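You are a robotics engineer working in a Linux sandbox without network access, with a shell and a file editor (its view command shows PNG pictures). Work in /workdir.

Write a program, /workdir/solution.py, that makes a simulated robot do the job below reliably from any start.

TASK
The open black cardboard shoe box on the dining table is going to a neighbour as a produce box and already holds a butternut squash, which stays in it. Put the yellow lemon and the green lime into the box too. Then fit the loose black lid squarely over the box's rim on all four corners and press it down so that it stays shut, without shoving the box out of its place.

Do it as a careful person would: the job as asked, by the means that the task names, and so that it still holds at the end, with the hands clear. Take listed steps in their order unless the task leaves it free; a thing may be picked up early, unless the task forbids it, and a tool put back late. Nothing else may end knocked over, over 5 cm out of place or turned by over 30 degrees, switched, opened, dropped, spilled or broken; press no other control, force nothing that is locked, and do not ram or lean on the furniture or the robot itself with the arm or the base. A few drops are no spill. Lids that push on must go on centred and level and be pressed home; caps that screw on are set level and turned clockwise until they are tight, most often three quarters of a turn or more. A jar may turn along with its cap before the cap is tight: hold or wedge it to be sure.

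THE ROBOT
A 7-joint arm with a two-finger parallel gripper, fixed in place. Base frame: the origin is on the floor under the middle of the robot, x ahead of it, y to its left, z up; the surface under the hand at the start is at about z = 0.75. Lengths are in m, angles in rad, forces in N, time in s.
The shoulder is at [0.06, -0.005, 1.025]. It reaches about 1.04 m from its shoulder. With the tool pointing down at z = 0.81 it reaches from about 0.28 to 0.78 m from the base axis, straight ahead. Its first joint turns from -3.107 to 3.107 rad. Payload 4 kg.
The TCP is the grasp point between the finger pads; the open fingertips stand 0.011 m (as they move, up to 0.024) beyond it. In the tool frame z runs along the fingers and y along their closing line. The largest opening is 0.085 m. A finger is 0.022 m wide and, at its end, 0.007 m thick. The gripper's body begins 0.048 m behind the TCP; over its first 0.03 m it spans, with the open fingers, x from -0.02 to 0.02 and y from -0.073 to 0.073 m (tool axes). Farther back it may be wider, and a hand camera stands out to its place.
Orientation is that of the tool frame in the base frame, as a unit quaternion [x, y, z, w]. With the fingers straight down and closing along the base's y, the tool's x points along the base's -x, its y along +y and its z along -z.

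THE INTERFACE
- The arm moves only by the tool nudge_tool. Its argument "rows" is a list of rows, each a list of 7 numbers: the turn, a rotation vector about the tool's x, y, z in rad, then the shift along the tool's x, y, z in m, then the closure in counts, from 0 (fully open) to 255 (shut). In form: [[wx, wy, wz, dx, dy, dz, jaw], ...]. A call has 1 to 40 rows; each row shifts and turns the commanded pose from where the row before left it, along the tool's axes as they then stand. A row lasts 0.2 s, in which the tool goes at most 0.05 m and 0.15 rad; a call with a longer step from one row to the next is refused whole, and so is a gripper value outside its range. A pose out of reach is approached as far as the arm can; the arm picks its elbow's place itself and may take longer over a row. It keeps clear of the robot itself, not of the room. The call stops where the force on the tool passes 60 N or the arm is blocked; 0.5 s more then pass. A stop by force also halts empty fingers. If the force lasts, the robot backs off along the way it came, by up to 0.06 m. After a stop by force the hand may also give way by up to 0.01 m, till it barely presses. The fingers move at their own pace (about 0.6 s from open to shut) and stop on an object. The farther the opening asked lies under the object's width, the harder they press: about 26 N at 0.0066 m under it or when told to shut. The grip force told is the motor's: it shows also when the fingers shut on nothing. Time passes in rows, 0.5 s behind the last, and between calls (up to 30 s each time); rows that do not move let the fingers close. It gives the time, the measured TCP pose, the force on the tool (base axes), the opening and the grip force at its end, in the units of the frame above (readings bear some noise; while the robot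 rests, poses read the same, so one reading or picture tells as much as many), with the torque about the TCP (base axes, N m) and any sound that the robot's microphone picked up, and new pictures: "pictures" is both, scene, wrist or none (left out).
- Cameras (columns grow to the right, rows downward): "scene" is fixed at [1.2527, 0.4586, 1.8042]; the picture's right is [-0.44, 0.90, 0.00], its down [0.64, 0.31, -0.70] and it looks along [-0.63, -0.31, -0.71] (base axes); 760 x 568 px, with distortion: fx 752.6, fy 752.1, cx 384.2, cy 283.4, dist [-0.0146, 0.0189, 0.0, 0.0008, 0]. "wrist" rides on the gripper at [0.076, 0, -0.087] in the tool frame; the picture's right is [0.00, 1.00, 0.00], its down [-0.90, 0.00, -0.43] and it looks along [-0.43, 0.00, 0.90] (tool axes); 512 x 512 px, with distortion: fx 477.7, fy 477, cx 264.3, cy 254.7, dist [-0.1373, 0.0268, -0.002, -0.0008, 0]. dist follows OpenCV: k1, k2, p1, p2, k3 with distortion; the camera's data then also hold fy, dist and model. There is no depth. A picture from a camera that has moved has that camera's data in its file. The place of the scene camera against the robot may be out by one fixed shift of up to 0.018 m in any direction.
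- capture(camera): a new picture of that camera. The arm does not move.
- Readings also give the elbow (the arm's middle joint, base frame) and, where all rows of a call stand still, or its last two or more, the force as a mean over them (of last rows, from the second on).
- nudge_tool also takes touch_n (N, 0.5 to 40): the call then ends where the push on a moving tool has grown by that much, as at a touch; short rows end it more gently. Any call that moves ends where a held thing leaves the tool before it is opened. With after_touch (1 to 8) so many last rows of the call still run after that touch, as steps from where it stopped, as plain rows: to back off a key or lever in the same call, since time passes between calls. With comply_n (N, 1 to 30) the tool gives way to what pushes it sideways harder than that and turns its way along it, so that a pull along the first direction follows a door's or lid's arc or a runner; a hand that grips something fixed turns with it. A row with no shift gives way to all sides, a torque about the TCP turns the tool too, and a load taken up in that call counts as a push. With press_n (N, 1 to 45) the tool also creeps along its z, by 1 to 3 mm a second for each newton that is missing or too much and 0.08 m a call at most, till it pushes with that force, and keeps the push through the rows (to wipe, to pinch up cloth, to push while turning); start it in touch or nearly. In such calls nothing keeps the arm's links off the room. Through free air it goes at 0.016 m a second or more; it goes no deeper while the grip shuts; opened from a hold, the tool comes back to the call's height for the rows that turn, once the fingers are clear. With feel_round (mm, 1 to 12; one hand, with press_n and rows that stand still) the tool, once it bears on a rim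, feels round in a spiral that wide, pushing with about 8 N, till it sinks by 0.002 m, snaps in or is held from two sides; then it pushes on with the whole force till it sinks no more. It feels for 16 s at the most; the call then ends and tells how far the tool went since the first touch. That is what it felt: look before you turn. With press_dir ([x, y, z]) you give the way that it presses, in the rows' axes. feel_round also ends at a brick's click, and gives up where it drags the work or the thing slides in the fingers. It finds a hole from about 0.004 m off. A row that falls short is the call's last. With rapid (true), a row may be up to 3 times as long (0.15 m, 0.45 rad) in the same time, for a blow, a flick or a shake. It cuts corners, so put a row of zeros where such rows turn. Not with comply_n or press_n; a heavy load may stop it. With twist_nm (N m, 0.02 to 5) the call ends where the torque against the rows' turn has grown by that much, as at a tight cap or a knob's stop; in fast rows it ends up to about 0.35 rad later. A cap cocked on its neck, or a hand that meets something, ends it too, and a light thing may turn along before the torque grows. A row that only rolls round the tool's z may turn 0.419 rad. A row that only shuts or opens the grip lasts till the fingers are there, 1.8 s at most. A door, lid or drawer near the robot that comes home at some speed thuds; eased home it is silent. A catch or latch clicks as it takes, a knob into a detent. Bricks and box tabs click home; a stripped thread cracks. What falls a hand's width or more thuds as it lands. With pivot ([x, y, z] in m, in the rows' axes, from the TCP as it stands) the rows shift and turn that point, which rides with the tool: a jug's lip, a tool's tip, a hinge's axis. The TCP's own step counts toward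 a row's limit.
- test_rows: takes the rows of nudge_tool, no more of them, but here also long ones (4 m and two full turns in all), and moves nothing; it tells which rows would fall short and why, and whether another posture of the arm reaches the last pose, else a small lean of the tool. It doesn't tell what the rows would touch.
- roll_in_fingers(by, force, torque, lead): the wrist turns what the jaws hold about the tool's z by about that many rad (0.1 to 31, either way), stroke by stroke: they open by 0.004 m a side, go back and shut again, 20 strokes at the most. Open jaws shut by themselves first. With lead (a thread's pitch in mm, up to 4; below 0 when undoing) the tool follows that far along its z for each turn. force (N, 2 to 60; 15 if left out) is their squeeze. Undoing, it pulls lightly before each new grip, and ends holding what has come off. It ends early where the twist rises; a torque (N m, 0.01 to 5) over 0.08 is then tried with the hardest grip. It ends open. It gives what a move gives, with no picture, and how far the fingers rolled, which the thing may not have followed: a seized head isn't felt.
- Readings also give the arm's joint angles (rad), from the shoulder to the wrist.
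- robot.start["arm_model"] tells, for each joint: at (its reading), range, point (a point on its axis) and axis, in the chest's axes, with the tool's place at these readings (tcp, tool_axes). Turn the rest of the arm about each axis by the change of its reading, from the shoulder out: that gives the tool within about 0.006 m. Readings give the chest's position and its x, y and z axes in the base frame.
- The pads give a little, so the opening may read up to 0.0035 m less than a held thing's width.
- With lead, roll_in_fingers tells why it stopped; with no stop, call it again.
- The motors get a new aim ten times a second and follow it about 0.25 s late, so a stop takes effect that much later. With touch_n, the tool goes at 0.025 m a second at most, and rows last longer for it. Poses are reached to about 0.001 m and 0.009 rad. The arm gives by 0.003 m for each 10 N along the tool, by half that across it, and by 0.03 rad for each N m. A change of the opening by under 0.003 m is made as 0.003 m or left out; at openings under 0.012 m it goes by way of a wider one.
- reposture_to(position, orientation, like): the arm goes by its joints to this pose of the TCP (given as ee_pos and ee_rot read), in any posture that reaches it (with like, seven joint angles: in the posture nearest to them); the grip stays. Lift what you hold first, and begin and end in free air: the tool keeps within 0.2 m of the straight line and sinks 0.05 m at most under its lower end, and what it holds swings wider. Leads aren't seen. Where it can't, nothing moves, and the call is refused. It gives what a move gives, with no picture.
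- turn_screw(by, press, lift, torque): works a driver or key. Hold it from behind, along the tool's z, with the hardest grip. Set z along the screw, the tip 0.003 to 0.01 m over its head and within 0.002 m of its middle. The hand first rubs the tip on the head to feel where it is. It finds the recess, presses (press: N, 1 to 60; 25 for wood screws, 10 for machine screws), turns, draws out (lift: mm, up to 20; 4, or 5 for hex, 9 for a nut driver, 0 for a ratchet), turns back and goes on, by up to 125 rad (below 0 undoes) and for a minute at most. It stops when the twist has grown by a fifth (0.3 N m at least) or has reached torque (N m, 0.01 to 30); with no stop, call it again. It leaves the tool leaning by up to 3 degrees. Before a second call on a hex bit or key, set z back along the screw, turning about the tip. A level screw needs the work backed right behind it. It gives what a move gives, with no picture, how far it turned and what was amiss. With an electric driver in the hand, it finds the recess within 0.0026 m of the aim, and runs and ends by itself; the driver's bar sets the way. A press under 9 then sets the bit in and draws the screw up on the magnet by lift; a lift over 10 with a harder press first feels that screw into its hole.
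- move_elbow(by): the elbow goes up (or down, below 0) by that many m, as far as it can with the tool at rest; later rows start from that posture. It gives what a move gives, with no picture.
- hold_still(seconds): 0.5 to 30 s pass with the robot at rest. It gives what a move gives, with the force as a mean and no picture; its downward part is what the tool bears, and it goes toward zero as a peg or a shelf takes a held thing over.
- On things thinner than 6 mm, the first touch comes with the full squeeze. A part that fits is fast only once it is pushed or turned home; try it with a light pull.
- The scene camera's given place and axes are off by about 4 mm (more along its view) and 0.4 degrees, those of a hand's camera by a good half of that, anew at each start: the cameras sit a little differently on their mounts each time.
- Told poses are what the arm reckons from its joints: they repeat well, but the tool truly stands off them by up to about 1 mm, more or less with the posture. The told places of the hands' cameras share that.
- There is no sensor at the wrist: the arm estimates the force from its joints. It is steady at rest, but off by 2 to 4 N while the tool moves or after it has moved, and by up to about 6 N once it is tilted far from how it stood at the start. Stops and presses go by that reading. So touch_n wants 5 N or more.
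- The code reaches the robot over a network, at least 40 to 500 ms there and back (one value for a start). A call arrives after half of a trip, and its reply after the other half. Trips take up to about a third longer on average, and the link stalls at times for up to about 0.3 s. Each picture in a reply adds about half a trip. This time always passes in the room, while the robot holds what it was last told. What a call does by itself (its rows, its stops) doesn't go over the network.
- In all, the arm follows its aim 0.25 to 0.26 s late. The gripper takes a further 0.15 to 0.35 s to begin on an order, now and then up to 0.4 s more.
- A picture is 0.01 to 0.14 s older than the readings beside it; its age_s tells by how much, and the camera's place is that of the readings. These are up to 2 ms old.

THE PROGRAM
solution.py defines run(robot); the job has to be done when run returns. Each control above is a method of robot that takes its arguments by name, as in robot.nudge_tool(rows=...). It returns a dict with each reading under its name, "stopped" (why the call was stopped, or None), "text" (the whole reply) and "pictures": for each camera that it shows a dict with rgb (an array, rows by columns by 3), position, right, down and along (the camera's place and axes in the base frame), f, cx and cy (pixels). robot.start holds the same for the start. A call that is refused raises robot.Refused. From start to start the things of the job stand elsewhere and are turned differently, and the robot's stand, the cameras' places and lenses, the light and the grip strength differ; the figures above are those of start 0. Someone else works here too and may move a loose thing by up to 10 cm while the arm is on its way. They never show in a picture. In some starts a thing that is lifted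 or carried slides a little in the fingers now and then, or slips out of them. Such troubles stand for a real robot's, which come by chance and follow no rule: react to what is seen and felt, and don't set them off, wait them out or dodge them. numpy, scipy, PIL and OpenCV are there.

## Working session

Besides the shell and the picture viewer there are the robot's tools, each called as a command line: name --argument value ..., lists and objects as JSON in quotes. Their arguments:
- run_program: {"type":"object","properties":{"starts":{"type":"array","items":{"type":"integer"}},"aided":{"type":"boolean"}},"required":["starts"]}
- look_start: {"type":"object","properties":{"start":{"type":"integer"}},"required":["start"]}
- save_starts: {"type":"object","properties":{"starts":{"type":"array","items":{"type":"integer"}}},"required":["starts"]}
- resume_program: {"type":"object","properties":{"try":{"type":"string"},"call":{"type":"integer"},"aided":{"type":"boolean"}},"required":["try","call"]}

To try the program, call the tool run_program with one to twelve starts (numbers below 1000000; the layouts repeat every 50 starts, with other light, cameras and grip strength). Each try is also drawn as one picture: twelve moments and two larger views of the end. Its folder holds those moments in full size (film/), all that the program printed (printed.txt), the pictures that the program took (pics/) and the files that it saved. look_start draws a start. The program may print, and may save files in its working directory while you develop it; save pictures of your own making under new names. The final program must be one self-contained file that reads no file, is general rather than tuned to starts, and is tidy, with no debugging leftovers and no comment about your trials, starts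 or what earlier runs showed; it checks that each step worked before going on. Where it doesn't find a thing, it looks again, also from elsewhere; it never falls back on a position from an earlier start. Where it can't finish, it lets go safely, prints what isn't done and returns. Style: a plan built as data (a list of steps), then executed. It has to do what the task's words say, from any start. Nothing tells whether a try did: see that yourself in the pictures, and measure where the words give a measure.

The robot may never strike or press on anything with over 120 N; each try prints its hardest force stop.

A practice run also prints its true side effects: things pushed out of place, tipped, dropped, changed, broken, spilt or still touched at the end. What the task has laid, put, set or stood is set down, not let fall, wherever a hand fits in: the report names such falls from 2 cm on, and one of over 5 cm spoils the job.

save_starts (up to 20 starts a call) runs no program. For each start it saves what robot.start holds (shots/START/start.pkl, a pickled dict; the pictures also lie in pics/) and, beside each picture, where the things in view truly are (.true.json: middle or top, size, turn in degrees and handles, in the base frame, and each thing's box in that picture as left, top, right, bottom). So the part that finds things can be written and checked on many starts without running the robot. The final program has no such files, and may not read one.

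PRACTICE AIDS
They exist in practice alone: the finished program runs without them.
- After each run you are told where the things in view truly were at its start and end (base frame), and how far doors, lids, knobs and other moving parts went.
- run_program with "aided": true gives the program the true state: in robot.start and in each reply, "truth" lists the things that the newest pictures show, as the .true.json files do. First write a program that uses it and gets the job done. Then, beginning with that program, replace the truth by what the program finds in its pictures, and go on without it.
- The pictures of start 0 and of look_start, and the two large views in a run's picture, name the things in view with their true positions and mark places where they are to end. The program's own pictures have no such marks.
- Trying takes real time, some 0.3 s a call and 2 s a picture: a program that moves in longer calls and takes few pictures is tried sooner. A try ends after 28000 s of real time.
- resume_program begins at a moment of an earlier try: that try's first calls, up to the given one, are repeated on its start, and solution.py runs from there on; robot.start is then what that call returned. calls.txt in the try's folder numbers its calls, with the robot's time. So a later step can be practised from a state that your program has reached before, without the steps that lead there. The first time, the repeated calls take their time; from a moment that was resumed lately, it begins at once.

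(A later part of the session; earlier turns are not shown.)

run_program --starts '[9362,8257,4139,4146,1109,3124,4136,15480,15482,15483,4145,9364]' --aided true

```text
start 9362: the program ran to its end; ended at 336 s after 221 calls; force stops 0; side effects: none; picture: runs/068_start9362/film.png
truly, at the start (base frame, m): lemon middle [0.737, -0.021, 0.778], turned -110.0 degrees; shoe box middle [0.55, 0.06, 0.808], turned -90.0 degrees; lime middle [0.843, -0.134, 0.773], turned 61.0 degrees; butternut squash middle [0.585, 0.058, 0.804], turned -90.0 degrees
truly, at the end (base frame, m): shoe box middle [0.551, 0.059, 0.808], turned -90.0 degrees; box lid middle [0.551, 0.059, 0.852], turned -90.0 degrees
truly, parts that move: dial turns from 0 (shut) to 355 (open) degrees: 0 at the start, 0 to 0 on the way, 0 at the end
The lemon and the lime are in the box, and its lid is shut.

start 8257: the program ran to its end; ended at 361 s after 230 calls; force stops 0; side effects: none; picture: runs/068_start8257/film.png
truly, at the start (base frame, m): lemon middle [0.829, -0.093, 0.778], turned -85.0 degrees; shoe box middle [0.5, 0.16, 0.808], turned -90.0 degrees; lime middle [0.821, 0.291, 0.773], turned -108.0 degrees; butternut squash middle [0.535, 0.158, 0.804], turned -90.0 degrees; napkin middle [0.52, -0.121, 0.752], its own corners [[0.63, -0.029, 0.751], [0.623, -0.028, 0.752], [0.625, -0.036, 0.753], [0.627, -0.039, 0.754]], 26% lying open
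truly, at the end (base frame, m): shoe box middle [0.501, 0.159, 0.808], turned -90.0 degrees; box lid middle [0.501, 0.159, 0.853], turned -90.0 degrees
truly, parts that move: dial turns from 0 (shut) to 355 (open) degrees: 0 at the start, 0 to 0 on the way, 0 at the end
The lemon and the lime are in the box, and its lid is shut.

start 4139: the program ran to its end; ended at 364 s after 247 calls; force stops 0; side effects: none; picture: runs/068_start4139/film.png
truly, at the start (base frame, m): lemon middle [0.778, -0.07, 0.778], turned -28.0 degrees; shoe box middle [0.5, 0.11, 0.808], turned -90.0 degrees; lime middle [0.671, -0.012, 0.773], turned -141.0 degrees; napkin middle [0.52, -0.171, 0.752], its own corners [[0.63, -0.079, 0.751], [0.623, -0.078, 0.752], [0.625, -0.085, 0.753], [0.627, -0.089, 0.754]], 26% lying open; butternut squash middle [0.535, 0.109, 0.804], turned -90.0 degrees
truly, at the end (base frame, m): shoe box middle [0.501, 0.108, 0.808], turned -90.0 degrees; box lid middle [0.501, 0.108, 0.853], turned -90.0 degrees
truly, parts that move: dial turns from 0 (shut) to 355 (open) degrees: 0 at the start, 0 to 0 on the way, 0 at the end
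The lemon and the lime are in the box, and its lid is shut.

start 4146: the program ran to its end; ended at 341 s after 214 calls; force stops 0; side effects: none; picture: runs/068_start4146/film.png
truly, at the start (base frame, m): lemon middle [0.796, -0.17, 0.778], turned 73.0 degrees; shoe box middle [0.5, 0.06, 0.808], turned -90.0 degrees; lime middle [0.697, 0.001, 0.773], turned 111.0 degrees; napkin middle [0.52, -0.221, 0.752], its own corners [[0.63, -0.129, 0.751], [0.623, -0.128, 0.752], [0.625, -0.136, 0.753], [0.627, -0.139, 0.754]], 26% lying open; butternut squash middle [0.535, 0.058, 0.804], turned -90.0 degrees
truly, at the end (base frame, m): shoe box middle [0.501, 0.058, 0.808], turned -90.0 degrees; box lid middle [0.501, 0.058, 0.852], turned -90.0 degrees
truly, parts that move: dial turns from 0 (shut) to 355 (open) degrees: 0 at the start, 0 to 0 on the way, 0 at the end
The lemon and the lime are in the box, and its lid is shut.

start 1109: the program ran to its end; ended at 331 s after 215 calls; force stops 0; side effects: none; picture: runs/068_start1109/film.png
truly, at the start (base frame, m): lemon middle [0.909, -0.085, 0.778], turned 179.0 degrees; shoe box middle [0.6, 0.11, 0.808], turned -90.0 degrees; lime middle [0.796, 0.138, 0.773], turned 75.0 degrees; napkin middle [0.62, -0.171, 0.752], its own corners [[0.73, -0.079, 0.751], [0.723, -0.078, 0.752], [0.725, -0.086, 0.753], [0.727, -0.089, 0.754]], 26% lying open
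truly, at the end (base frame, m): shoe box middle [0.601, 0.108, 0.808], turned -90.0 degrees; box lid middle [0.601, 0.108, 0.852], turned -90.0 degrees
truly, parts that move: dial turns from 0 (shut) to 355 (open) degrees: 0 at the start, 0 to 0 on the way, 0 at the end
The lemon and the lime are in the box, and its lid is shut.

start 3124: the program ran to its end; ended at 354 s after 226 calls; force stops 0; side effects: none; picture: runs/068_start3124/film.png
truly, at the start (base frame, m): lemon middle [0.919, -0.119, 0.778], turned -98.0 degrees; shoe box middle [0.6, 0.06, 0.808], turned -90.0 degrees; lime middle [0.789, 0.07, 0.773], turned -148.0 degrees; butternut squash middle [0.635, 0.058, 0.804], turned -90.0 degrees; napkin middle [0.62, -0.221, 0.752], its own corners [[0.73, -0.129, 0.751], [0.723, -0.128, 0.752], [0.725, -0.136, 0.753], [0.727, -0.139, 0.754]], 26% lying open
truly, at the end (base frame, m): shoe box middle [0.601, 0.058, 0.808], turned -90.0 degrees; box lid middle [0.601, 0.058, 0.852], turned -90.0 degrees
truly, parts that move: dial turns from 0 (shut) to 355 (open) degrees: 0 at the start, 0 to 0 on the way, 0 at the end
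The lemon and the lime are in the box, and its lid is shut.

start 4136: the program ran to its end; ended at 465 s after 253 calls; force stops 0; side effects: none; picture: runs/068_start4136/film.png
truly, at the start (base frame, m): lemon middle [0.756, -0.055, 0.778], turned -118.0 degrees; shoe box middle [0.55, 0.11, 0.808], turned -90.0 degrees; lime middle [0.746, 0.095, 0.773], turned 122.0 degrees; napkin middle [0.57, -0.171, 0.752], its own corners [[0.68, -0.079, 0.751], [0.673, -0.078, 0.752], [0.675, -0.086, 0.753], [0.677, -0.089, 0.754]], 26% lying open; butternut squash middle [0.585, 0.108, 0.804], turned -90.0 degrees
truly, at the end (base frame, m): shoe box middle [0.551, 0.109, 0.808], turned -90.0 degrees; box lid middle [0.551, 0.109, 0.852], turned -90.0 degrees
truly, parts that move: dial turns from 0 (shut) to 355 (open) degrees: 0 at the start, 0 to 0 on the way, 0 at the end
lay the lid on the box: the lid has tipped in the fingers
The lemon and the lime are in the box, and its lid is shut.

start 15480: the program ran to its end; ended at 366 s after 278 calls; force stops 0; side effects: none; picture: runs/068_start15480/film.png
truly, at the start (base frame, m): lemon middle [0.66, 0.073, 0.778], turned 150.0 degrees; shoe box middle [0.5, 0.16, 0.808], turned -90.0 degrees; lime middle [0.854, -0.006, 0.773], turned 74.0 degrees
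truly, at the end (base frame, m): shoe box middle [0.501, 0.158, 0.808], turned -90.0 degrees; box lid middle [0.501, 0.158, 0.852], turned -90.0 degrees
truly, parts that move: dial turns from 0 (shut) to 355 (open) degrees: 0 at the start, 0 to 0 on the way, 0 at the end
lay the lid on the box: the arm finds no clear way
The lemon and the lime are in the box, and its lid is shut.

start 15482: the program ran to its end; ended at 359 s after 218 calls; force stops 0; side effects: none; picture: runs/068_start15482/film.png
truly, at the start (base frame, m): lemon middle [0.762, -0.06, 0.778], turned -137.0 degrees; shoe box middle [0.55, 0.16, 0.808], turned -90.0 degrees; lime middle [0.738, 0.102, 0.773], turned 161.0 degrees; napkin middle [0.57, -0.121, 0.752], its own corners [[0.68, -0.029, 0.751], [0.673, -0.028, 0.752], [0.675, -0.036, 0.753], [0.677, -0.039, 0.754]], 26% lying open
truly, at the end (base frame, m): shoe box middle [0.551, 0.16, 0.808], turned -90.0 degrees; box lid middle [0.551, 0.159, 0.853], turned -90.0 degrees
truly, parts that move: dial turns from 0 (shut) to 355 (open) degrees: 0 at the start, 0 to 0 on the way, 0 at the end
The lemon and the lime are in the box, and its lid is shut.

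start 15483: the program ran to its end; ended at 364 s after 233 calls; force stops 0; side effects: none; picture: runs/068_start15483/film.png
truly, at the start (base frame, m): lemon middle [0.835, -0.061, 0.778], turned -92.0 degrees; shoe box middle [0.5, 0.11, 0.808], turned -90.0 degrees; lime middle [0.659, 0.043, 0.773], turned 86.0 degrees; box lid middle [0.4, 0.44, 0.768], turned 180.0 degrees; butternut squash middle [0.535, 0.108, 0.804], turned -90.0 degrees
truly, at the end (base frame, m): shoe box middle [0.501, 0.109, 0.808], turned -90.0 degrees; box lid middle [0.501, 0.109, 0.853], turned -90.0 degrees
truly, parts that move: dial turns from 0 (shut) to 355 (open) degrees: 0 at the start, 0 to 0 on the way, 0 at the end
The lemon and the lime are in the box, and its lid is shut.

start 4145: the program ran to its end; ended at 377 s after 235 calls; force stops 0; side effects: lime was let fall 5 cm into its place; picture: runs/068_start4145/film.png
truly, at the start (base frame, m): lemon middle [0.73, -0.177, 0.778], turned 175.0 degrees; shoe box middle [0.55, 0.06, 0.808], turned -90.0 degrees; lime middle [0.707, -0.022, 0.773], turned 129.0 degrees
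truly, at the end (base frame, m): shoe box middle [0.551, 0.059, 0.808], turned -90.0 degrees; box lid middle [0.551, 0.059, 0.852], turned -90.0 degrees
truly, parts that move: dial turns from 0 (shut) to 355 (open) degrees: 0 at the start, 0 to 0 on the way, 0 at the end
put the lime into the box: the arm was stopped (stopped in row 19: the held thing left the tool; the commanded pose is now the measured one)
The lemon and the lime are in the box, and its lid is shut.

start 9364: the program ran to its end; ended at 346 s after 234 calls; force stops 0; side effects: none; picture: runs/068_start9364/film.png
truly, at the start (base frame, m): lemon middle [0.721, -0.124, 0.778], turned 110.0 degrees; shoe box middle [0.5, 0.11, 0.808], turned -90.0 degrees; lime middle [0.656, 0.145, 0.773], turned 143.0 degrees; box lid middle [0.4, 0.44, 0.768], turned 180.0 degrees
truly, at the end (base frame, m): shoe box middle [0.501, 0.11, 0.808], turned -90.0 degrees; box lid middle [0.501, 0.109, 0.853], turned -90.0 degrees
truly, parts that move: dial turns from 0 (shut) to 355 (open) degrees: 0 at the start, 0 to 0 on the way, 0 at the end
The lemon and the lime are in the box, and its lid is shut.
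```

```bash
cd /workdir && ls && ls runs | tail -20 && cat build.sh && wc -l src/*.py
```

```text
build.sh
data
dev
exp.sh
mont.py
nt.sh
pics
runs
shots
solution.py
src
start0
v
066_start15477
066_start15478
066_start15479
066_start15480
066_start15481
066_start15482
066_start15483
067_start9362
068_start1109
068_start15480
068_start15482
068_start15483
068_start3124
068_start4136
068_start4139
068_start4145
068_start4146
068_start8257
068_start9362
068_start9364
#!/bin/sh
cd /workdir; if [ "$1" = final ]; then cat src/*.py > solution.py; else cat src/*.py dev/hook.py > solution.py; fi; python -c "import solution" && wc -l solution.py
  138 src/10_head.py
  324 src/20_arm.py
  419 src/30_vision.py
  158 src/40_room.py
  143 src/50_fruit.py
  140 src/60_lid.py
  550 src/70_steps.py
 1872 total
```

```bash
cd /workdir && for d in runs/068*; do echo $d; ls $d | head -30; done | head -60; grep -h SEAT runs/068*/*/notes.txt runs/068*/notes.txt 2>/dev/null | head -60
```

```text
runs/068_start1109
calls.txt
film
film.png
log.pkl
notes.txt
pics
printed.txt
solution.py
runs/068_start15480
calls.txt
film
film.png
log.pkl
notes.txt
pics
printed.txt
solution.py
runs/068_start15482
calls.txt
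film
film.png
log.pkl
notes.txt
pics
printed.txt
solution.py
runs/068_start15483
calls.txt
film
film.png
log.pkl
notes.txt
pics
printed.txt
solution.py
runs/068_start3124
calls.txt
film
film.png
log.pkl
notes.txt
pics
printed.txt
solution.py
runs/068_start4136
calls.txt
film
film.png
log.pkl
notes.txt
pics
printed.txt
solution.py
runs/068_start4139
calls.txt
film
film.png
log.pkl
notes.txt
155 SEAT 0.6 far corners off [[6.0, 10.0, -1.0], [1.0, 10.0, 0.0]] w 0.0356
158 SEAT 0.57 far corners off [[7.0, 10.0, 0.0], [1.0, 10.0, 1.0]] w 0.0356
161 SEAT 0.6 far corners off [[2.0, 3.0, 0.0], [0.0, 3.0, 2.0]] w 0.0356
165 SEAT 0.57 far corners off [[7.0, 12.0, 1.0], [0.0, 12.0, 1.0]] w 0.0357
168 SEAT 0.54 far corners off [[8.0, 12.0, 3.0], [0.0, 12.0, 3.0]] w 0.0357
171 SEAT 0.58 far corners off [[5.0, 5.0, 8.0], [1.0, 5.0, 5.0]] w 0.0357
158 SEAT 0.63 far corners off [[7.0, 10.0, -1.0], [1.0, 10.0, 0.0]] w 0.0357
161 SEAT 0.61 far corners off [[7.0, 11.0, -1.0], [0.0, 12.0, -1.0]] w 0.0357
164 SEAT 0.61 far corners off [[1.0, 2.0, 1.0], [-0.0, 2.0, 0.0]] w 0.0357
161 SEAT 0.65 far corners off [[6.0, 9.0, -3.0], [0.0, 9.0, -0.0]] w 0.0355
164 SEAT 0.62 far corners off [[6.0, 9.0, -2.0], [1.0, 9.0, 0.0]] w 0.0355
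167 SEAT 0.59 far corners off [[3.0, 3.0, 0.0], [1.0, 3.0, 2.0]] w 0.0355
166 SEAT 0.64 far corners off [[7.0, 12.0, -0.0], [1.0, 12.0, 1.0]] w 0.0355
169 SEAT 0.62 far corners off [[7.0, 11.0, -2.0], [0.0, 12.0, 1.0]] w 0.0355
172 SEAT 0.61 far corners off [[3.0, 5.0, 2.0], [0.0, 5.0, 2.0]] w 0.0355
192 SEAT 0.62 far corners off [[6.0, 10.0, 1.0], [1.0, 10.0, 0.0]] w 0.0356
195 SEAT 0.61 far corners off [[6.0, 10.0, 1.0], [-0.0, 11.0, 1.0]] w 0.0356
198 SEAT 0.59 far corners off [[3.0, 4.0, 2.0], [-1.0, 4.0, 1.0]] w 0.0356
161 SEAT 0.58 far corners off [[6.0, 9.0, -2.0], [1.0, 9.0, 1.0]] w 0.0355
164 SEAT 0.58 far corners off [[7.0, 10.0, -0.0], [1.0, 10.0, 0.0]] w 0.0355
167 SEAT 0.61 far corners off [[3.0, 2.0, 0.0], [1.0, 2.0, 1.0]] w 0.0355
174 SEAT 0.62 far corners off [[8.0, 13.0, -2.0], [-0.0, 13.0, -1.0]] w 0.0357
177 SEAT 0.58 far corners off [[7.0, 12.0, -2.0], [-1.0, 13.0, 0.0]] w 0.0357
180 SEAT 0.64 far corners off [[4.0, 6.0, 2.0], [-0.0, 6.0, 1.0]] w 0.0357
155 SEAT 0.65 far corners off [[8.0, 12.0, -1.0], [1.0, 12.0, 1.0]] w 0.0355
158 SEAT 0.63 far corners off [[9.0, 12.0, 2.0], [1.0, 12.0, 1.0]] w 0.0355
161 SEAT 0.66 far corners off [[5.0, 5.0, 3.0], [1.0, 5.0, 4.0]] w 0.0355
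170 SEAT 0.65 far corners off [[7.0, 11.0, -3.0], [0.0, 11.0, -1.0]] w 0.0357
173 SEAT 0.63 far corners off [[8.0, 12.0, 0.0], [-0.0, 12.0, 0.0]] w 0.0357
176 SEAT 0.61 far corners off [[5.0, 5.0, 0.0], [1.0, 5.0, 2.0]] w 0.0357
160 SEAT 0.67 far corners off [[7.0, 11.0, -4.0], [-0.0, 12.0, -1.0]] w 0.0357
163 SEAT 0.66 far corners off [[10.0, 15.0, -1.0], [-0.0, 15.0, -0.0]] w 0.0357
166 SEAT 0.62 far corners off [[6.0, 6.0, 4.0], [1.0, 6.0, 6.0]] w 0.0357
163 SEAT 0.64 far corners off [[7.0, 11.0, -2.0], [0.0, 11.0, 1.0]] w 0.0356
166 SEAT 0.63 far corners off [[8.0, 12.0, -0.0], [1.0, 13.0, 2.0]] w 0.0356
169 SEAT 0.63 far corners off [[3.0, 5.0, -0.0], [-0.0, 5.0, 2.0]] w 0.0356
```

```bash
cd /workdir && cat src/10_head.py src/70_steps.py
```

```text
"""Put the lemon and the lime into the shoe box, fit the lid over its rim and press it shut."""
from contextlib import suppress
from functools import reduce
from itertools import islice, product
from typing import Callable, NamedTuple

import cv2
import numpy as np
from scipy import ndimage
from scipy.optimize import least_squares
from scipy.spatial.transform import Rotation

# Sizes of the things (length, width, height), in m.
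TABLE_Z = 0.75
BOX = np.array([0.311, 0.191, 0.116])
LID = np.array([0.319, 0.199, 0.036])
CARD = 0.003
RIM_Z = TABLE_Z + BOX[2]
SHUT_Z = RIM_Z + 0.004
FLAT = 0.025
TALLEST = 0.17
CLEAR_Z = TABLE_Z + TALLEST + 0.06

# The robot.
MAX_OPENING = 0.085
WRIST_BACK = 0.309
REACH = 0.728
SHOULDER = np.array([0.06, 0.0, 1.025])
PLATFORM = (np.array([0.045, 0.05, 0.71]), np.array([0.127, 0.172, 0.032]))
MAST = (np.array([-0.045, 0.175]), 0.025)
OPEN_AIR = np.array([0.42, 0.0, 1.25])

X, Y, UP = np.eye(3)
TOOL_DOWN = np.diag([-1.0, 1.0, -1.0])
CUBE = np.array(list(product((-1, 1), repeat=3)))


class Trouble(Exception):
    """A step did not work out."""


class NoWay(Trouble):
    """The arm cannot get to a place; it stands in free air."""


# ---------------------------------------------------------------------------------------------
# Geometry
# ---------------------------------------------------------------------------------------------

def unit(v):
    return np.asarray(v, float) / np.linalg.norm(v)


def turn(axis, angle=1.0):
    return Rotation.from_rotvec(np.asarray(axis, float) * angle).as_matrix()


def turn_vector(R):
    return Rotation.from_matrix(R).as_rotvec()


def heading(angle):
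    return np.array([np.cos(angle), np.sin(angle), 0.0])


def frame(z, y):
    """The axes with this z and a y as near to the given one as can be."""
    z = unit(z)
    y = unit(y - np.dot(y, z) * z)
    return np.column_stack([np.cross(y, z), y, z])


def block_gap(points, middle, half):
    """Distance of points from an axis-aligned block, negative inside it."""
    d = np.abs(points - middle) - half
    return np.linalg.norm(np.maximum(d, 0), axis=-1) + np.minimum(d.max(-1), 0)


def lattice(*axes):
    return np.stack(np.meshgrid(*axes, indexing="ij"), -1)


class Pose(NamedTuple):
    p: np.ndarray
    R: np.ndarray

    def __matmul__(self, other):
        return Pose(self.place(other.p), self.R @ other.R)

    def inverse(self):
        return Pose(-self.p @ self.R, self.R.T)

    def place(self, points):
        return np.asarray(points) @ self.R.T + self.p

    def local(self, points):
        return (np.asarray(points) - self.p) @ self.R

    def shifted(self, by):
        return Pose(self.p + by, self.R)

    def at_height(self, z):
        return self.shifted((z - self.p[2]) * UP)

    def backed(self, by):
        return self.shifted(-by * self.R[:, 2])

    def changed(self, change):
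        """The pose shifted by change[:3] and turned by change[3:], in its own axes."""
        return self @ Pose(np.asarray(change[:3], float), turn(change[3:]))

    @property
    def yaw(self):
        return np.arctan2(self.R[1, 0], self.R[0, 0])


def level_pose(x, y, z, yaw):
    return Pose(np.array([x, y, z]), turn(UP, yaw))


def both_ways(pose):
    """The two poses that a rectangle's outline stands for."""
    return pose, pose @ level_pose(0.0, 0.0, 0.0, np.pi)


def pointing(pose, way):
    """The one of them whose x runs more along this way."""
    return max(both_ways(pose), key=lambda option: option.R[:, 0] @ way)


def corners(pose):
    """The four corners of the top of a lid with this pose."""
    return pose.place(lattice([-0.5, 0.5], [-0.5, 0.5], [0.0]).reshape(-1, 3) * LID)


def apart(pose, other):
    return np.linalg.norm(corners(pose) - corners(other), axis=1).max()



# ---------------------------------------------------------------------------------------------
# The steps
# ---------------------------------------------------------------------------------------------

class Job:
    """The robot's parts, and what it has to undo if a step breaks off."""

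    def __init__(self, robot):
        self.room = Room()
        self.arm = Arm(robot, self.room)
        self.eyes = Eyes(robot, self.arm)
        self.box_watch, self.lid_watch = Watch(self.eyes, BOX), Watch(self.eyes, LID)
        self.lid_home = None
        self.way_out, self.trail = [], []
        self.put_back = None

    def back_out(self):
        while self.way_out:
            self.arm.line(self.way_out.pop(0))
        self.arm.rise()

    def let_go(self):
        """Returns what is still held to where it was taken from, and brings the open hand into free air."""
        if self.put_back and self.arm.regrip():
            self.put_back()
        self.put_back, self.arm.load = None, NO_LOAD
        self.back_out()
        self.arm.set_opening(MAX_OPENING)


def survey(job):
    """Finds the table's edge, the box, the squash and the lid, and calibrates the camera on them."""
    room, eyes = job.room, job.eyes
    for stations in (Eyes.SWEEP, Eyes.WIDER_SWEEP):
        eyes.sweep(stations)
        eyes.camera.balance(eyes.views)
        edge = find_table_edge(eyes.views)
        box = find_rectangle(eyes.views, [view.cardboard() for view in eyes.views], BOX, RIM_Z)
        lid = find_rectangle(eyes.views, [view.black() for view in eyes.views], LID, TABLE_Z + LID[2])
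        if edge and box and lid:
            break
    else:
        raise Trouble("the table's edge, the box or the lid is not to be seen")
    eyes.look_down(lid.p, 0.40)
    above = [eyes.look_down(box.p, 0.38, rolls=box.yaw + side + np.array([0, -0.3, 0.3]))
             for side in (np.pi / 2, -np.pi / 2)]
    (box, lid), shares = fit_blocks(eyes.views, [(BOX, True, box, LEVEL), (LID, False, lid, LEVEL)], calibrate=True)
    if shares.min() < 0.45:
        raise Trouble("the outlines of the box and the lid do not fit")
    room.edge, room.box, room.lid = edge, box, lid
    job.lid_home = lid
    job.box_watch.set_on(box)
    room.squash = find_squash(above[0], box) or find_squash(above[1], box)


def surveyed(job):
    return job.room.squash is not None


def look_closely(job, fruit, rough, from_all_sides):
    """The pose of the fruit that lies about there, from a view from above and views from the sides, or None."""
    radial = unit((rough - SHOULDER) * [1, 1, 0])
    sides = [0.24 * Y - 0.04 * X, -0.24 * Y - 0.04 * X, -0.2 * radial]
    if over_block(rough, job.room.box, BOX, 0):
        sides = [side * 0.1 * job.room.box.R[:, 0] for side in (1, -1, 0.4)]
    sightings = []
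    for i, offset in enumerate([-0.02 * radial] + sides):
        view = job.eyes.look(rough + offset + 0.35 * UP, rough)
        seen = [s for s in sight_fruit(view, fruit) if s.misses(rough) < (0.04 if sightings else 0.16)]
        if seen:
            sightings.append(min(seen, key=lambda s: s.misses(rough)))
            rough = sightings[0].at_height(rough[2]) if len(sightings) == 1 else triangulate(sightings)[0]
        elif i == 1 and not sightings:
            return None
        if len(sightings) >= 2 and (i >= 2 or not from_all_sides):
            place, miss = triangulate(sightings)
            if miss > 0.008:
                return None
            top = min(sightings, key=lambda s: s.ray[2])
            z = TABLE_Z + fruit.width / 2
            z = z if place[2] < z + 0.012 else place[2]
            return level_pose(*top.at_height(z), np.arctan2(top.long_axis[1], top.long_axis[0]))
    return None


def locate(job, fruit, from_all_sides=True):
    """Finds a fruit: where it was last, where earlier pictures show it, or else by sweeping the table again."""
    room, eyes = job.room, job.eyes
    tried, seen_up_to = [], 0
    for stations in ([], Eyes.SWEEP[::-1], Eyes.WIDER_SWEEP):
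        eyes.sweep(stations)
        views, seen_up_to = eyes.views[seen_up_to:][-8:], len(eyes.views)
        places = [s.at_height(TABLE_Z + fruit.width / 2) for view in views[::-1] for s in sight_fruit(view, fruit)]
        if fruit in room.fruit:
            places.insert(0, room.fruit.pop(fruit).p)
        for rough in places:
            if all(np.linalg.norm(rough - place) > 0.05 for place in tried):
                tried.append(rough)
                pose = look_closely(job, fruit, rough, from_all_sides)
                if pose:
                    room.fruit[fruit] = pose
                    return
        tried = []
    raise Trouble(f"the {fruit.name} is not to be seen")


def check_unmoved(job, fruit):
    """Makes sure, from where the hand is, that the fruit still lies where it was measured."""
    view = job.eyes.snap()
    body = job.room.fruit[fruit].place(0.75 * fruit.radii * ball_points(300))
    sight_lines = body + np.linspace(0.1, 1, 40)[:, None, None] * (view.pose.p - body)
    pixels = view.project(body)[None]
    in_sight = (job.room.gap(sight_lines).min(0) > 0.002) & (view.read(view.clear, pixels)[0] > 0.9)
    if in_sight.sum() > 40 and view.read(fruit_mask(view, fruit), pixels)[0, in_sight].mean() < 0.85:
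        raise Trouble(f"the {fruit.name} is no longer where it was")


def check_box_unmoved(job):
    if job.box_watch.moved():
        raise Trouble("the box is no longer where it was")


def pick(job, fruit):
    """Takes a fruit and lifts it into free air; gives its pose in the hand."""
    arm, room = job.arm, job.room
    grasp, posture = plan_grasp(arm, fruit, room.clutter(job.eyes.views))
    above = hover(grasp)
    arm.travel(posture, above)
    arm.set_opening(fruit.opening)
    check_unmoved(job, fruit)
    job.way_out = [above]
    arm.line(grasp.backed(0.06))
    check_unmoved(job, fruit)
    if arm.line(grasp, step=0.005, touch=TOUCH_N) and np.linalg.norm(arm.pose.p - grasp.p) > 0.008:
        raise Trouble(f"the hand met something on its way to the {fruit.name}")
    arm.set_opening(2 * np.linalg.norm(grasp.R[:, 1] @ room.fruit[fruit].R * fruit.radii) + 0.008)
    if not arm.squeeze():
        arm.set_opening(fruit.opening)
        raise Trouble(f"the fingers missed the {fruit.name}")

    def put_back():
        job.back_out()
        arm.travel(posture, above)
        job.way_out = [above]
        lower_and_release(job, grasp)

    job.put_back = put_back
    in_hand = arm.aim.inverse() @ room.fruit[fruit]
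    in_hand = Pose(in_hand.p * [1, 0, 1], in_hand.R)
    arm.load = np.array([[*in_hand.p, fruit.length / 2]])
    arm.line(grasp.backed(0.015), step=0.005)
    if not arm.regrip():
        raise Trouble(f"the {fruit.name} did not come up with the fingers")
    job.back_out()
    return in_hand


def lower_and_release(job, goal, at_most=np.inf):
    """Lowers a held fruit till it bears and opens the fingers, unless it bears more than so far above the goal."""
    arm = job.arm
    arm.check_holding()
    arm.line(goal.backed(0.13), step=0.025)
    arm.line(goal.backed(-0.004), step=0.005, touch=TOUCH_N)
    arm.check_holding()
    if arm.pose.p[2] - goal.p[2] > at_most:
        return False
    arm.set_opening(min(arm.opening + RELEASE, MAX_OPENING))
    job.put_back, arm.load = None, NO_LOAD
    arm.line(arm.aim.backed(0.05), step=0.012)
    return True


def put_in_box(job, fruit):
    arm, room = job.arm, job.room
    if job.box_watch.moved():
        measure_box(job)
    locate(job, fruit)
    if room.in_box(fruit):
        return
    in_hand, blocked = pick(job, fruit), []
    for at_most in (0.016, 0.016, 0.03):
        goal, posture = plan_set_down(arm, fruit, in_hand, blocked)
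        arm.travel(posture, hover(goal))
        check_box_unmoved(job)
        job.way_out = [hover(goal)]
        room.fruit[fruit] = goal @ in_hand
        released = lower_and_release(job, goal, at_most)
        job.back_out()
        if released:
            arm.set_opening(MAX_OPENING)
            return
        blocked.append(goal.p)
    raise Trouble(f"the {fruit.name} does not get down to the box's floor")


def lies_in_box(job, fruit):
    locate(job, fruit, from_all_sides=False)
    return job.room.in_box(fruit)


def measure_lid(job):
    """Finds the lid on the table afresh."""
    room, eyes = job.room, job.eyes
    views = []
    for stations in ([], Eyes.SWEEP, Eyes.WIDER_SWEEP):
        views += eyes.sweep(stations) or [eyes.look_down(job.lid_home.p, 0.50)]
        lid = find_rectangle(views, [view.black() for view in views], LID, TABLE_Z + LID[2])
        if lid and room.edge.local(lid.p)[0] > 0:
            (lid,), share = fit_blocks([eyes.look_down(lid.p, 0.40), views[0]], [(LID, False, lid, LEVEL)])
            if share[0] > 0.45:
                room.lid = lid
                job.lid_watch.set_on(lid)
                return
    raise Trouble("the lid is not to be seen on the table")


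def measure_box(job):
    """Finds the open box and the squash in it afresh."""
    room, eyes = job.room, job.eyes
    box = room.box
    for stations in ([], [], Eyes.SWEEP, []):
        views = eyes.sweep(stations) or [eyes.look_down(box.p, 0.38)]
        box = find_rectangle(views, [view.cardboard() for view in views], BOX, RIM_Z) or box
        (fitted,), share = fit_blocks(views[-1:], [(BOX, True, box, LEVEL)])
        if share[0] > 0.8:
            room.move_box(fitted)
            room.squash = find_squash(views[-1], fitted) or room.squash
            job.box_watch.set_on(room.box)
            return
    raise Trouble("the box's rim is not to be seen")


def point_down(job, poses_for, yaw, opening=0.0):
    """Brings the fingers, pointing down or nearly, above the first of the poses that go with the easiest axes."""
    arm = job.arm
    for lean in (0.0, 0.2, 0.4):
        options = []
        for quarter in range(4):
            axes = turn(UP, yaw + quarter * np.pi / 2) @ TOOL_DOWN
            outwards = unit((poses_for(axes)[0].p - SHOULDER) * [1, 1, 0])
            poses = poses_for(turn(np.cross(outwards, UP), lean) @ axes)
            way = arm.chain([poses[0].at_height(CLEAR_Z)] + poses)
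            if way:
                options.append((way[0], way[1][0], poses))
        if options:
            _, posture, poses = min(options, key=lambda option: option[0])
            arm.travel(posture, poses[0].at_height(CLEAR_Z))
            arm.set_opening(opening)
            return poses
    raise Trouble("the place is out of reach")


def touch_lid(job, on_top):
    """Comes down on the lid's top from above."""
    job.way_out = [on_top.at_height(CLEAR_Z)]
    job.arm.line(on_top.shifted(0.015 * UP))
    if not job.arm.line(on_top.shifted(-0.012 * UP), step=0.003, touch=TOUCH_N):
        raise Trouble("the fingers did not meet the lid")


def draw_lid_to_edge(job):
    """Slides the lid under two fingertips till its end overhangs the table, beside the box as it lay at first."""
    arm, room = job.arm, job.room
    lid = pointing(room.lid, room.edge.R[:, 0])
    goal = room.edge.shifted(room.edge.R @ [LID[0] / 2 - OVERHANG, room.edge.local(job.lid_home.p)[1], LID[2]])
    slide = goal @ lid.inverse()

    def poses_for(axes):
        on_top = Pose(lid.p, axes).backed(fingertip(MAX_OPENING))
        return [on_top, slide @ on_top]

    on_top, _ = point_down(job, poses_for, lid.yaw, MAX_OPENING)
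    touch_lid(job, on_top)
    job.way_out = []
    arm.nudge([[0, 0, 0, 0, 0, 0, arm.jaw]] * 8, press_n=20)
    arm.nudge(arm.rows(slide @ arm.aim, 0.004, 0.03)[:40], press_n=20)
    arm.rise()


class HeldLid:
    """Keeps track of how the fingers hold the lid, from the moment that they have shut on it."""

    def __init__(self, job, plan):
        self.job, self.plan, self.grip = job, plan, plan.grip
        self.at_first = self.see() or plan.grip.inverse()
        self.thickness = job.arm.opening

    def see(self):
        """The lid's pose in the tool's frame, or None if it does not show clearly."""
        arm = self.job.arm
        arm.check_holding()
        lid, contrast = fit_held_lid(self.job.eyes.snap(), arm.pose @ self.grip.inverse(), self.plan.side, arm.random)
        return arm.pose.inverse() @ lid if contrast > 0.48 else None

    def has_slid(self, must_show=False):
        """Looks at the lid and corrects the grip; tells whether it had to."""
        seen = self.see()
        grip = self.plan.grip @ self.at_first @ seen.inverse() if seen else self.grip
        tilt = np.arccos(min(grip.R[:, 1] @ self.plan.grip.R[:, 1], 1))
        if self.is_tipped() and (not seen or tilt > MOST_TILT):
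            raise Trouble("the lid has tipped in the fingers")
        if must_show and not seen:
            raise Trouble("the lid does not show clearly in the fingers")
        slid = apart(grip.inverse(), self.grip.inverse()) > 0.004
        if slid:
            self.grip = grip
        return slid

    def is_tipped(self):
        """A lid that tips wedges the fingers apart."""
        return self.job.arm.opening > self.thickness + 0.001


def take_lid(job, plan):
    """Pinches the lid's corner and lifts it."""
    arm = job.arm
    above, _, before, grasp = run_up(plan.lid, plan.grip)
    arm.travel(plan.posture, above)
    if job.lid_watch.moved():
        raise Trouble("the lid is no longer where it was")
    job.way_out = [above]
    arm.line(before)
    lid, contrast = fit_held_lid(job.eyes.snap(), plan.lid, plan.side, arm.random)
    if contrast < 0.35 or apart(lid, plan.lid) > 0.012:
        raise Trouble("the lid is no longer where it was")
    job.way_out = [before, above]
    arm.line(grasp, step=0.01)
    arm.shut()
    if abs(arm.opening - LID[2]) > 0.004:
        arm.set_opening(MAX_OPENING)
        raise Trouble("the fingers missed the lid")
    held = HeldLid(job, plan)

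    def put_back():
        job.back_out()
        while job.trail:
            arm.step_to(*job.trail.pop())
        if held.is_tipped():
            held.grip = plan.grip
        else:
            held.has_slid()
        arm.line(plan.lid @ held.grip, step=0.01)
        arm.set_opening(MAX_OPENING)
        job.way_out = [arm.aim.backed(0.05)]

    job.put_back, job.way_out, job.trail = put_back, [], []
    arm.load = np.column_stack([plan.grip.local(LID_BALLS), np.full(len(LID_BALLS), 0.03)])
    job.room.lid = None
    arm.line(grasp.at_height(grasp.p[2] + 0.02), step=0.005)
    arm.line(lift_off(grasp)[-1], step=0.02)
    arm.check_holding()
    if held.is_tipped():
        raise Trouble("the lid has tipped in the fingers")
    job.trail.append((arm.posture, arm.aim))
    return held


def carry_lid(job, plan, held):
    """Swings the lid round till it is over the box."""
    arm = job.arm
    carry, landing = carry_poses(arm.aim, plan.box, plan.grip, plan.side)
    for ahead in (landing, landing, landing[:3]):
        way = arm.chain(carry + ahead, from_here=True)
        if way:
            break
    else:
        raise Trouble("the arm finds no way to the box with the lid")
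    for posture, pose in zip(way[1], carry):
        arm.step_to(posture, pose)
        job.trail.append((posture, pose))
        if held.is_tipped():
            held.has_slid()


def seat_lid(job, plan, held):
    """Hangs the lid's far end over the rim, lets its near end down and draws the fingers out."""
    arm = job.arm
    over, hung, *seats = seating_poses(plan.box, plan.side)
    held.has_slid(must_show=True)
    check_box_unmoved(job)
    job.way_out = [arm.aim]
    for stage, step in ((over, 0.012), (hung, 0.004)):
        for _ in range(3):
            arm.line(stage @ held.grip, step=step, swing=0.02)
            if not held.has_slid(must_show=stage is over):
                break
        job.way_out.insert(0, arm.aim)
    for seat in seats:
        arm.line(seat @ held.grip, step=0.004, swing=0.02)
    arm.set_opening(arm.opening + 0.006)
    job.put_back, arm.load, job.room.lid = None, NO_LOAD, seats[-1]
    job.way_out = [arm.aim.backed(0.06)]
    arm.line(arm.aim.changed([0, 0, -0.008, plan.side * SLIP_OFF, 0, 0]), step=0.002, swing=0.02)
    job.way_out = [arm.aim.backed(0.052)]
    arm.line(arm.aim.backed(0.033), step=0.002)
    job.back_out()
    arm.set_opening(MAX_OPENING)


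def lay_lid(job):
    """Takes the lid by a corner that overhangs the table, carries it to the box and hangs it over the rim."""
    on_table = job.room.lid is not None and job.room.lid.p[2] < RIM_Z
    if not on_table and see_lid_on_box(job):
        return
    for _ in range(3):
        measure_lid(job)
        measure_box(job)
        plan = plan_lid(job.arm)
        if plan:
            held = take_lid(job, plan)
            carry_lid(job, plan, held)
            seat_lid(job, plan, held)
            return
        draw_lid_to_edge(job)
    raise Trouble("no corner of the lid can be taken and carried to the box")


def see_lid_on_box(job):
    """The lid's pose on the box, however it is tilted, or None."""
    room = job.room
    views = [job.eyes.look(room.box.place([end, 0, 0.44]), room.box.p) for end in (-0.1, 0.1)]
    rough = find_rectangle(views, [view.black() for view in views], LID, SHUT_Z)
    if not rough or np.linalg.norm(rough.p - room.box.p) > 0.08:
        rough = room.box.at_height(SHUT_Z)
    fits = []
    for pitch, roll in ((0, 0), (6, 0), (-6, 0), (0, 9), (0, -9)):
        guess = pointing(rough, room.box.R[:, 0]).changed([0, 0, 0.016 * bool(pitch or roll),
                                                           *np.radians([roll, pitch, 0])])
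        (lid,), share = fit_blocks(views, [(LID, False, guess, FREE)], widths=(30, 14, 8, 4, 3))
        fits.append((share[0], lid))
    share, lid = max(fits, key=lambda fit: fit[0])
    top = lid.place(lattice(*(np.linspace(-0.4, 0.4, 9) * s for s in LID[:2]), [0.0])[:, :, 0])
    brown, seen = mosaic(views, [view.tones()[1] > 0.4 for view in views], top)
    if share < 0.45 or brown[seen].mean() > 0.5:
        return None
    room.lid = lid
    return lid


def lid_is_on_box(job):
    return see_lid_on_box(job) is not None


def sits_square(lid):
    heights = corners(lid)[:, 2] - SHUT_Z
    return heights.max() < 0.012 and np.ptp(heights) < 0.010


def square_lid(job):
    """Nudges the side of the lid that hangs low and sticks out, so that the opposite skirt drops over the rim."""
    arm, room = job.arm, job.room
    lid = room.lid
    if sits_square(lid):
        return
    off = room.box.inverse() @ lid
    outs = [side * np.eye(3)[axis] for axis in (0, 1) for side in (1, -1)]
    out = max(outs, key=lambda out: off.p @ out - (off.R @ (out * LID))[2])
    edge = lid.place(out * LID / 2)
    outwards = unit(lid.R @ out * [1, 1, 0])
    stroke = np.clip(off.p @ out + 0.002, 0.008, 0.03)
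    lift = 0.012 * abs(out[1])

    def poses_for(axes):
        touching = edge + np.abs(outwards @ axes[:, :2]) @ [0.011, 0.012] * outwards + 0.004 * UP
        return [Pose(touching + by * outwards + up * UP, axes) for by, up in ((0.014, 0), (-0.002, 0), (-stroke, lift))]

    beside, touching, pushed = point_down(job, poses_for, lid.yaw)
    job.way_out = [beside, beside.at_height(CLEAR_Z)]
    arm.line(beside.shifted(0.04 * UP))
    if arm.line(beside, step=0.005, touch=TOUCH_N):
        raise Trouble("the fingers landed on something beside the lid")
    arm.line(touching, step=0.003)
    arm.line(pushed, step=0.001)
    job.back_out()
    arm.set_opening(MAX_OPENING)


def lid_is_square(job):
    lid = see_lid_on_box(job)
    return lid is not None and sits_square(lid)


def press_lid(job):
    """Presses the middle of the lid till it snaps home."""
    arm, lid = job.arm, job.room.lid
    on_top, = point_down(job, lambda axes: [Pose(lid.p, axes).backed(fingertip(0))], lid.yaw)
    touch_lid(job, on_top)
    for force in (35, 45):
        arm.nudge([[0, 0, 0, 0, 0, 0, arm.jaw]] * 15, press_n=force)
        if arm.heard_snap:
            break
    job.back_out()
    arm.set_opening(MAX_OPENING)


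def lid_is_shut(job):
    return lid_is_square(job) and job.arm.heard_snap


# ---------------------------------------------------------------------------------------------
# The plan
# ---------------------------------------------------------------------------------------------

class Step(NamedTuple):
    goal: str
    action: Callable
    check: Callable
    things: tuple = ()
    tries: int = 6


PLAN = [
    Step("find the box, the squash and the lid", survey, surveyed, tries=3),
    Step("put the lemon into the box", put_in_box, lies_in_box, (LEMON,)),
    Step("put the lime into the box", put_in_box, lies_in_box, (LIME,)),
    Step("lay the lid on the box", lay_lid, lid_is_on_box, tries=10),
    Step("fit the lid over all four corners", square_lid, lid_is_square),
    Step("press the lid shut", press_lid, lid_is_shut, tries=3),
]


def attempt(job, goal, action, *things):
    """Calls an action and gives its result, or says what went wrong and gives False."""
    try:
        return action(job, *things)
    except (Trouble, job.arm.robot.Refused) as trouble:
        print(f"{goal}: {trouble}")
        return False


def carry_out(job, step):
    """Does a step till its check passes; tells whether it did."""
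    for _ in range(step.tries):
        if attempt(job, step.goal, step.action, *step.things) is not False:
            if attempt(job, step.goal, step.check, *step.things):
                return True
        elif all(attempt(job, "let go", Job.let_go) is False for _ in range(3)):
            break
    return False


def run(robot):
    job = Job(robot)
    for i, step in enumerate(PLAN):
        if not carry_out(job, step):
            print("Not done:", "; ".join(left.goal for left in PLAN[i:]))
            return
    print("The lemon and the lime are in the box, and its lid is shut.")
```

```bash
cd /workdir && cat runs/068_start4145/printed.txt; echo; head -c 6000 runs/068_start4145/notes.txt; echo; head -90 runs/068_start4145/calls.txt | cut -c1-200
```

```text
put the lime into the box: the arm was stopped (stopped in row 19: the held thing left the tool; the commanded pose is now the measured one)
The lemon and the lime are in the box, and its lid is shut.

3    T lemon [0.73, -0.177, 0.778] 175.0 0
3    T shoe box [0.55, 0.06, 0.808] -90.0 0
3    T lime [0.707, -0.022, 0.773] 129.0 0
10    T butternut squash [0.585, 0.058, 0.804] -90.0 0
12    T box lid [0.45, 0.39, 0.768] 180.0 0
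18 fit_blocks (8, [True, False], array([0.93, 0.85]))
19 == find the box, the squash and the lid True 36
20 watch False 0 4337
28 look_closely ('lemon', '[ 0.7284 -0.1786  0.7785] yaw 173.7 up [0. 0.]')
28 plan_grasp (array([ 0.728, -0.179,  0.78 ]), array([ 0.1 , -0.01, -0.99]), array([ 0.12,  0.99, -0.  ]))
43 nudge_tool 79 [ 0.729 -0.178  0.78 ] w 0.0568 F [0.6, 0.3, 1.1] stopped in row 5: the held thing left the tool; the commanded pose is now the measured one []
50 plan_set_down (array([ 0.509, -0.022,  0.783]), array([-0.,  0., -1.]), 'w', 0.0539, 23.2)
52    T lemon [0.509, -0.022, 0.978] 179.0 6
52 watch False 0 4337
56 nudge_tool 101 [ 0.509 -0.023  0.786] w 0.0539 F [0.4, -0.3, -2.0] stopped in row 27: the force on the tool changed by as much as was asked; the commanded pose now lies on the row's line, as far along as the tool got []
65    T lemon [0.509, -0.022, 0.782] 179.0 0
67 look_closely ('lemon', '[ 0.508  -0.022   0.7785] yaw 176.4 up [0. 0.]')
67 == put the lemon into the box True 116
68 watch False 0 4337
76 look_closely ('lime', '[ 0.7083 -0.0233  0.7735] yaw 122.2 up [0. 0.]')
76 plan_grasp (array([ 0.707, -0.023,  0.782]), array([ 0.15,  0.  , -0.99]), array([-0.,  1.,  0.]))
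97 plan_set_down (array([0.5  , 0.083, 0.785]), array([ 0.  ,  0.01, -1.  ]), 'w', 0.0505, 10.8)
99    T lime [0.498, 0.082, 0.97] 135.0 11
99 watch False 0 4337
103 nudge_tool 174 [0.5   0.083 0.824] w 0.0536 F [1.7, 0.4, -0.5] stopped in row 19: the held thing left the tool; the commanded pose is now the measured one []
115    T lime [0.51, 0.119, 0.777] 158.0 74
115 watch False 0 4337
122 look_closely ('lime', '[0.5116 0.1176 0.7735] yaw 141.0 up [0. 0.]')
126 look_closely ('lime', '[0.5111 0.1173 0.7735] yaw 139.2 up [0. 0.]')
126 == put the lime into the box True 209
130 fit_blocks (2, [False], array([0.84]))
133 fit_blocks (1, [True], array([1.]))
133 plan_lid (np.float64(13.9), 1, array([1., 0., 0.]), '[0.4521 0.3892 0.786 ] yaw -0.0 up [0. 0.]', '[0.5515 0.0585 0.866 ] yaw 89.9 up [0. 0.]')
140 watch False 0 12136
143 fit_held_lid (0.61, array([-1.6, -1.5]))
147 fit_held_lid (0.59, array([-2.1, -0.4]))
161    T box lid [0.553, 0.056, 1.081] -91.0 0
161 fit_held_lid (0.79, array([-3.8, -1.7]))
162 watch False 0 4337
165    T box lid [0.527, 0.082, 0.951] -86.0 12
165 fit_held_lid (0.77, array([16.4,  0. ]))
168    T box lid [0.537, 0.077, 0.952] -90.0 13
168 fit_held_lid (0.71, array([-2.4, -0.7]))
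171    T box lid [0.537, 0.076, 0.91] -90.0 13
171 fit_held_lid (0.62, array([-2.8, -0.1]))
174    T box lid [0.547, 0.073, 0.909] -91.0 12
174 fit_held_lid (0.62, array([ 3.8, -0.5]))
174 SEAT 0.62 far corners off [[8.0, 13.0, -2.0], [-0.0, 13.0, -1.0]] w 0.0357
177    T box lid [0.55, 0.07, 0.896] -91.0 10
177 fit_held_lid (0.58, array([ 5.7, -0.5]))
177 SEAT 0.58 far corners off [[7.0, 12.0, -2.0], [-1.0, 13.0, 0.0]] w 0.0357
180    T box lid [0.551, 0.065, 0.88] -89.0 10
180 fit_held_lid (0.64, array([5.7, 0.5]))
180 SEAT 0.64 far corners off [[4.0, 6.0, 2.0], [-0.0, 6.0, 1.0]] w 0.0357
194    T box lid [0.55, 0.065, 0.867] -90.0 6
197 fit_blocks (2, [False], array([1.]))
197 fit_blocks (2, [False], array([1.]))
197 fit_blocks (2, [False], array([1.]))
197 fit_blocks (2, [False], array([1.]))
197 fit_blocks (2, [False], array([1.]))
197 see_lid_on_box ('[0.5515 0.0664 0.8862] yaw 90.1 up [-0.   6.3]', array([34., 34., -1., -1.]))
197 == lay the lid on the box True 322
215    T box lid [0.55, 0.059, 0.853] -90.0 0
217 fit_blocks (2, [False], array([0.91]))
217 fit_blocks (2, [False], array([0.9]))
217 fit_blocks (2, [False], array([0.91]))
217 fit_blocks (2, [False], array([0.92]))
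217 fit_blocks (2, [False], array([0.9]))
217 see_lid_on_box ('[0.5521 0.0583 0.8729] yaw 90.0 up [0.5 0. ]', array([2., 4., 2., 4.]))
217 == fit the lid over all four corners True 348
224 nudge_tool 361 [0.552 0.058 0.894] w 0.0 F [0.5, -0.3, 0.7] stopped in row 9: the force on the tool changed by as much as was asked; the commanded pose now lies on the row's line, as far along as the tool got []
225 nudge_tool 364 [0.553 0.058 0.892] w 0.0 F [-7.7, 1.1, 35.2] None ['heard: snap']
235 fit_blocks (2, [False], array([1.]))
235 fit_blocks (2, [False], array([1.]))
235 fit_blocks (2, [False], array([1.]))
235 fit_blocks (2, [False], array([1.]))
235 fit_blocks (2, [False], array([1.]))
235 see_lid_on_box ('[0.5525 0.0588 0.871 ] yaw 90.0 up [-0.   0.3]', array([2., 2., 0., 0.]))
235 == press the lid shut True 377
rss 281 cpu 38

1 3.0 s reposture_to
2 5.8 s reposture_to
3 5.9 s capture
4 9.2 s reposture_to
5 9.3 s capture
6 12.3 s reposture_to
7 14.5 s reposture_to
8 14.6 s capture
9 17.8 s reposture_to
10 17.9 s capture
11 22.6 s reposture_to
12 22.8 s capture
13 26.0 s reposture_to
14 26.1 s capture
15 29.5 s reposture_to
16 32.6 s reposture_to
17 35.6 s reposture_to
18 35.7 s capture
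19 36.5 s capture
20 36.9 s capture
21 40.0 s reposture_to
22 42.8 s reposture_to
23 42.9 s capture
24 45.6 s reposture_to
25 45.7 s capture
26 48.1 s reposture_to
27 50.3 s reposture_to
28 50.4 s capture
29 55.5 s reposture_to
30 58.7 s reposture_to
31 61.9 s reposture_to
32 65.0 s reposture_to
33 66.6 s nudge_tool
34 66.7 s capture
35 67.0 s test_rows
36 68.7 s nudge_tool
37 68.8 s capture
38 69.0 s test_rows
39 72.1 s nudge_tool
40 74.1 s nudge_tool
41 75.7 s nudge_tool
42 77.4 s nudge_tool
43 79.3 s nudge_tool
44 81.0 s nudge_tool
45 82.8 s nudge_tool
46 82.9 s test_rows
47 84.3 s nudge_tool
48 85.9 s nudge_tool
49 86.1 s test_rows
50 88.1 s nudge_tool
51 92.8 s reposture_to
52 92.9 s capture
53 93.1 s test_rows
54 94.3 s nudge_tool
55 94.4 s test_rows
56 100.6 s nudge_tool
57 102.4 s nudge_tool
58 102.5 s test_rows
59 104.2 s nudge_tool
60 104.3 s test_rows
61 105.9 s nudge_tool
62 107.9 s nudge_tool
63 111.1 s reposture_to
64 113.9 s reposture_to
65 114.0 s capture
66 116.1 s reposture_to
67 116.2 s capture
68 116.4 s capture
69 118.9 s reposture_to
70 119.1 s capture
71 121.3 s reposture_to
72 123.3 s reposture_to
73 123.4 s capture
74 126.5 s reposture_to
75 129.1 s reposture_to
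76 129.2 s capture
77 134.1 s reposture_to
78 137.1 s reposture_to
79 140.4 s reposture_to
80 142.4 s nudge_tool
81 142.6 s capture
82 142.8 s test_rows
83 144.4 s nudge_tool
84 144.5 s capture
85 144.7 s test_rows
86 147.9 s nudge_tool
87 149.9 s nudge_tool
88 151.6 s nudge_tool
89 153.2 s nudge_tool
90 154.8 s nudge_tool
```

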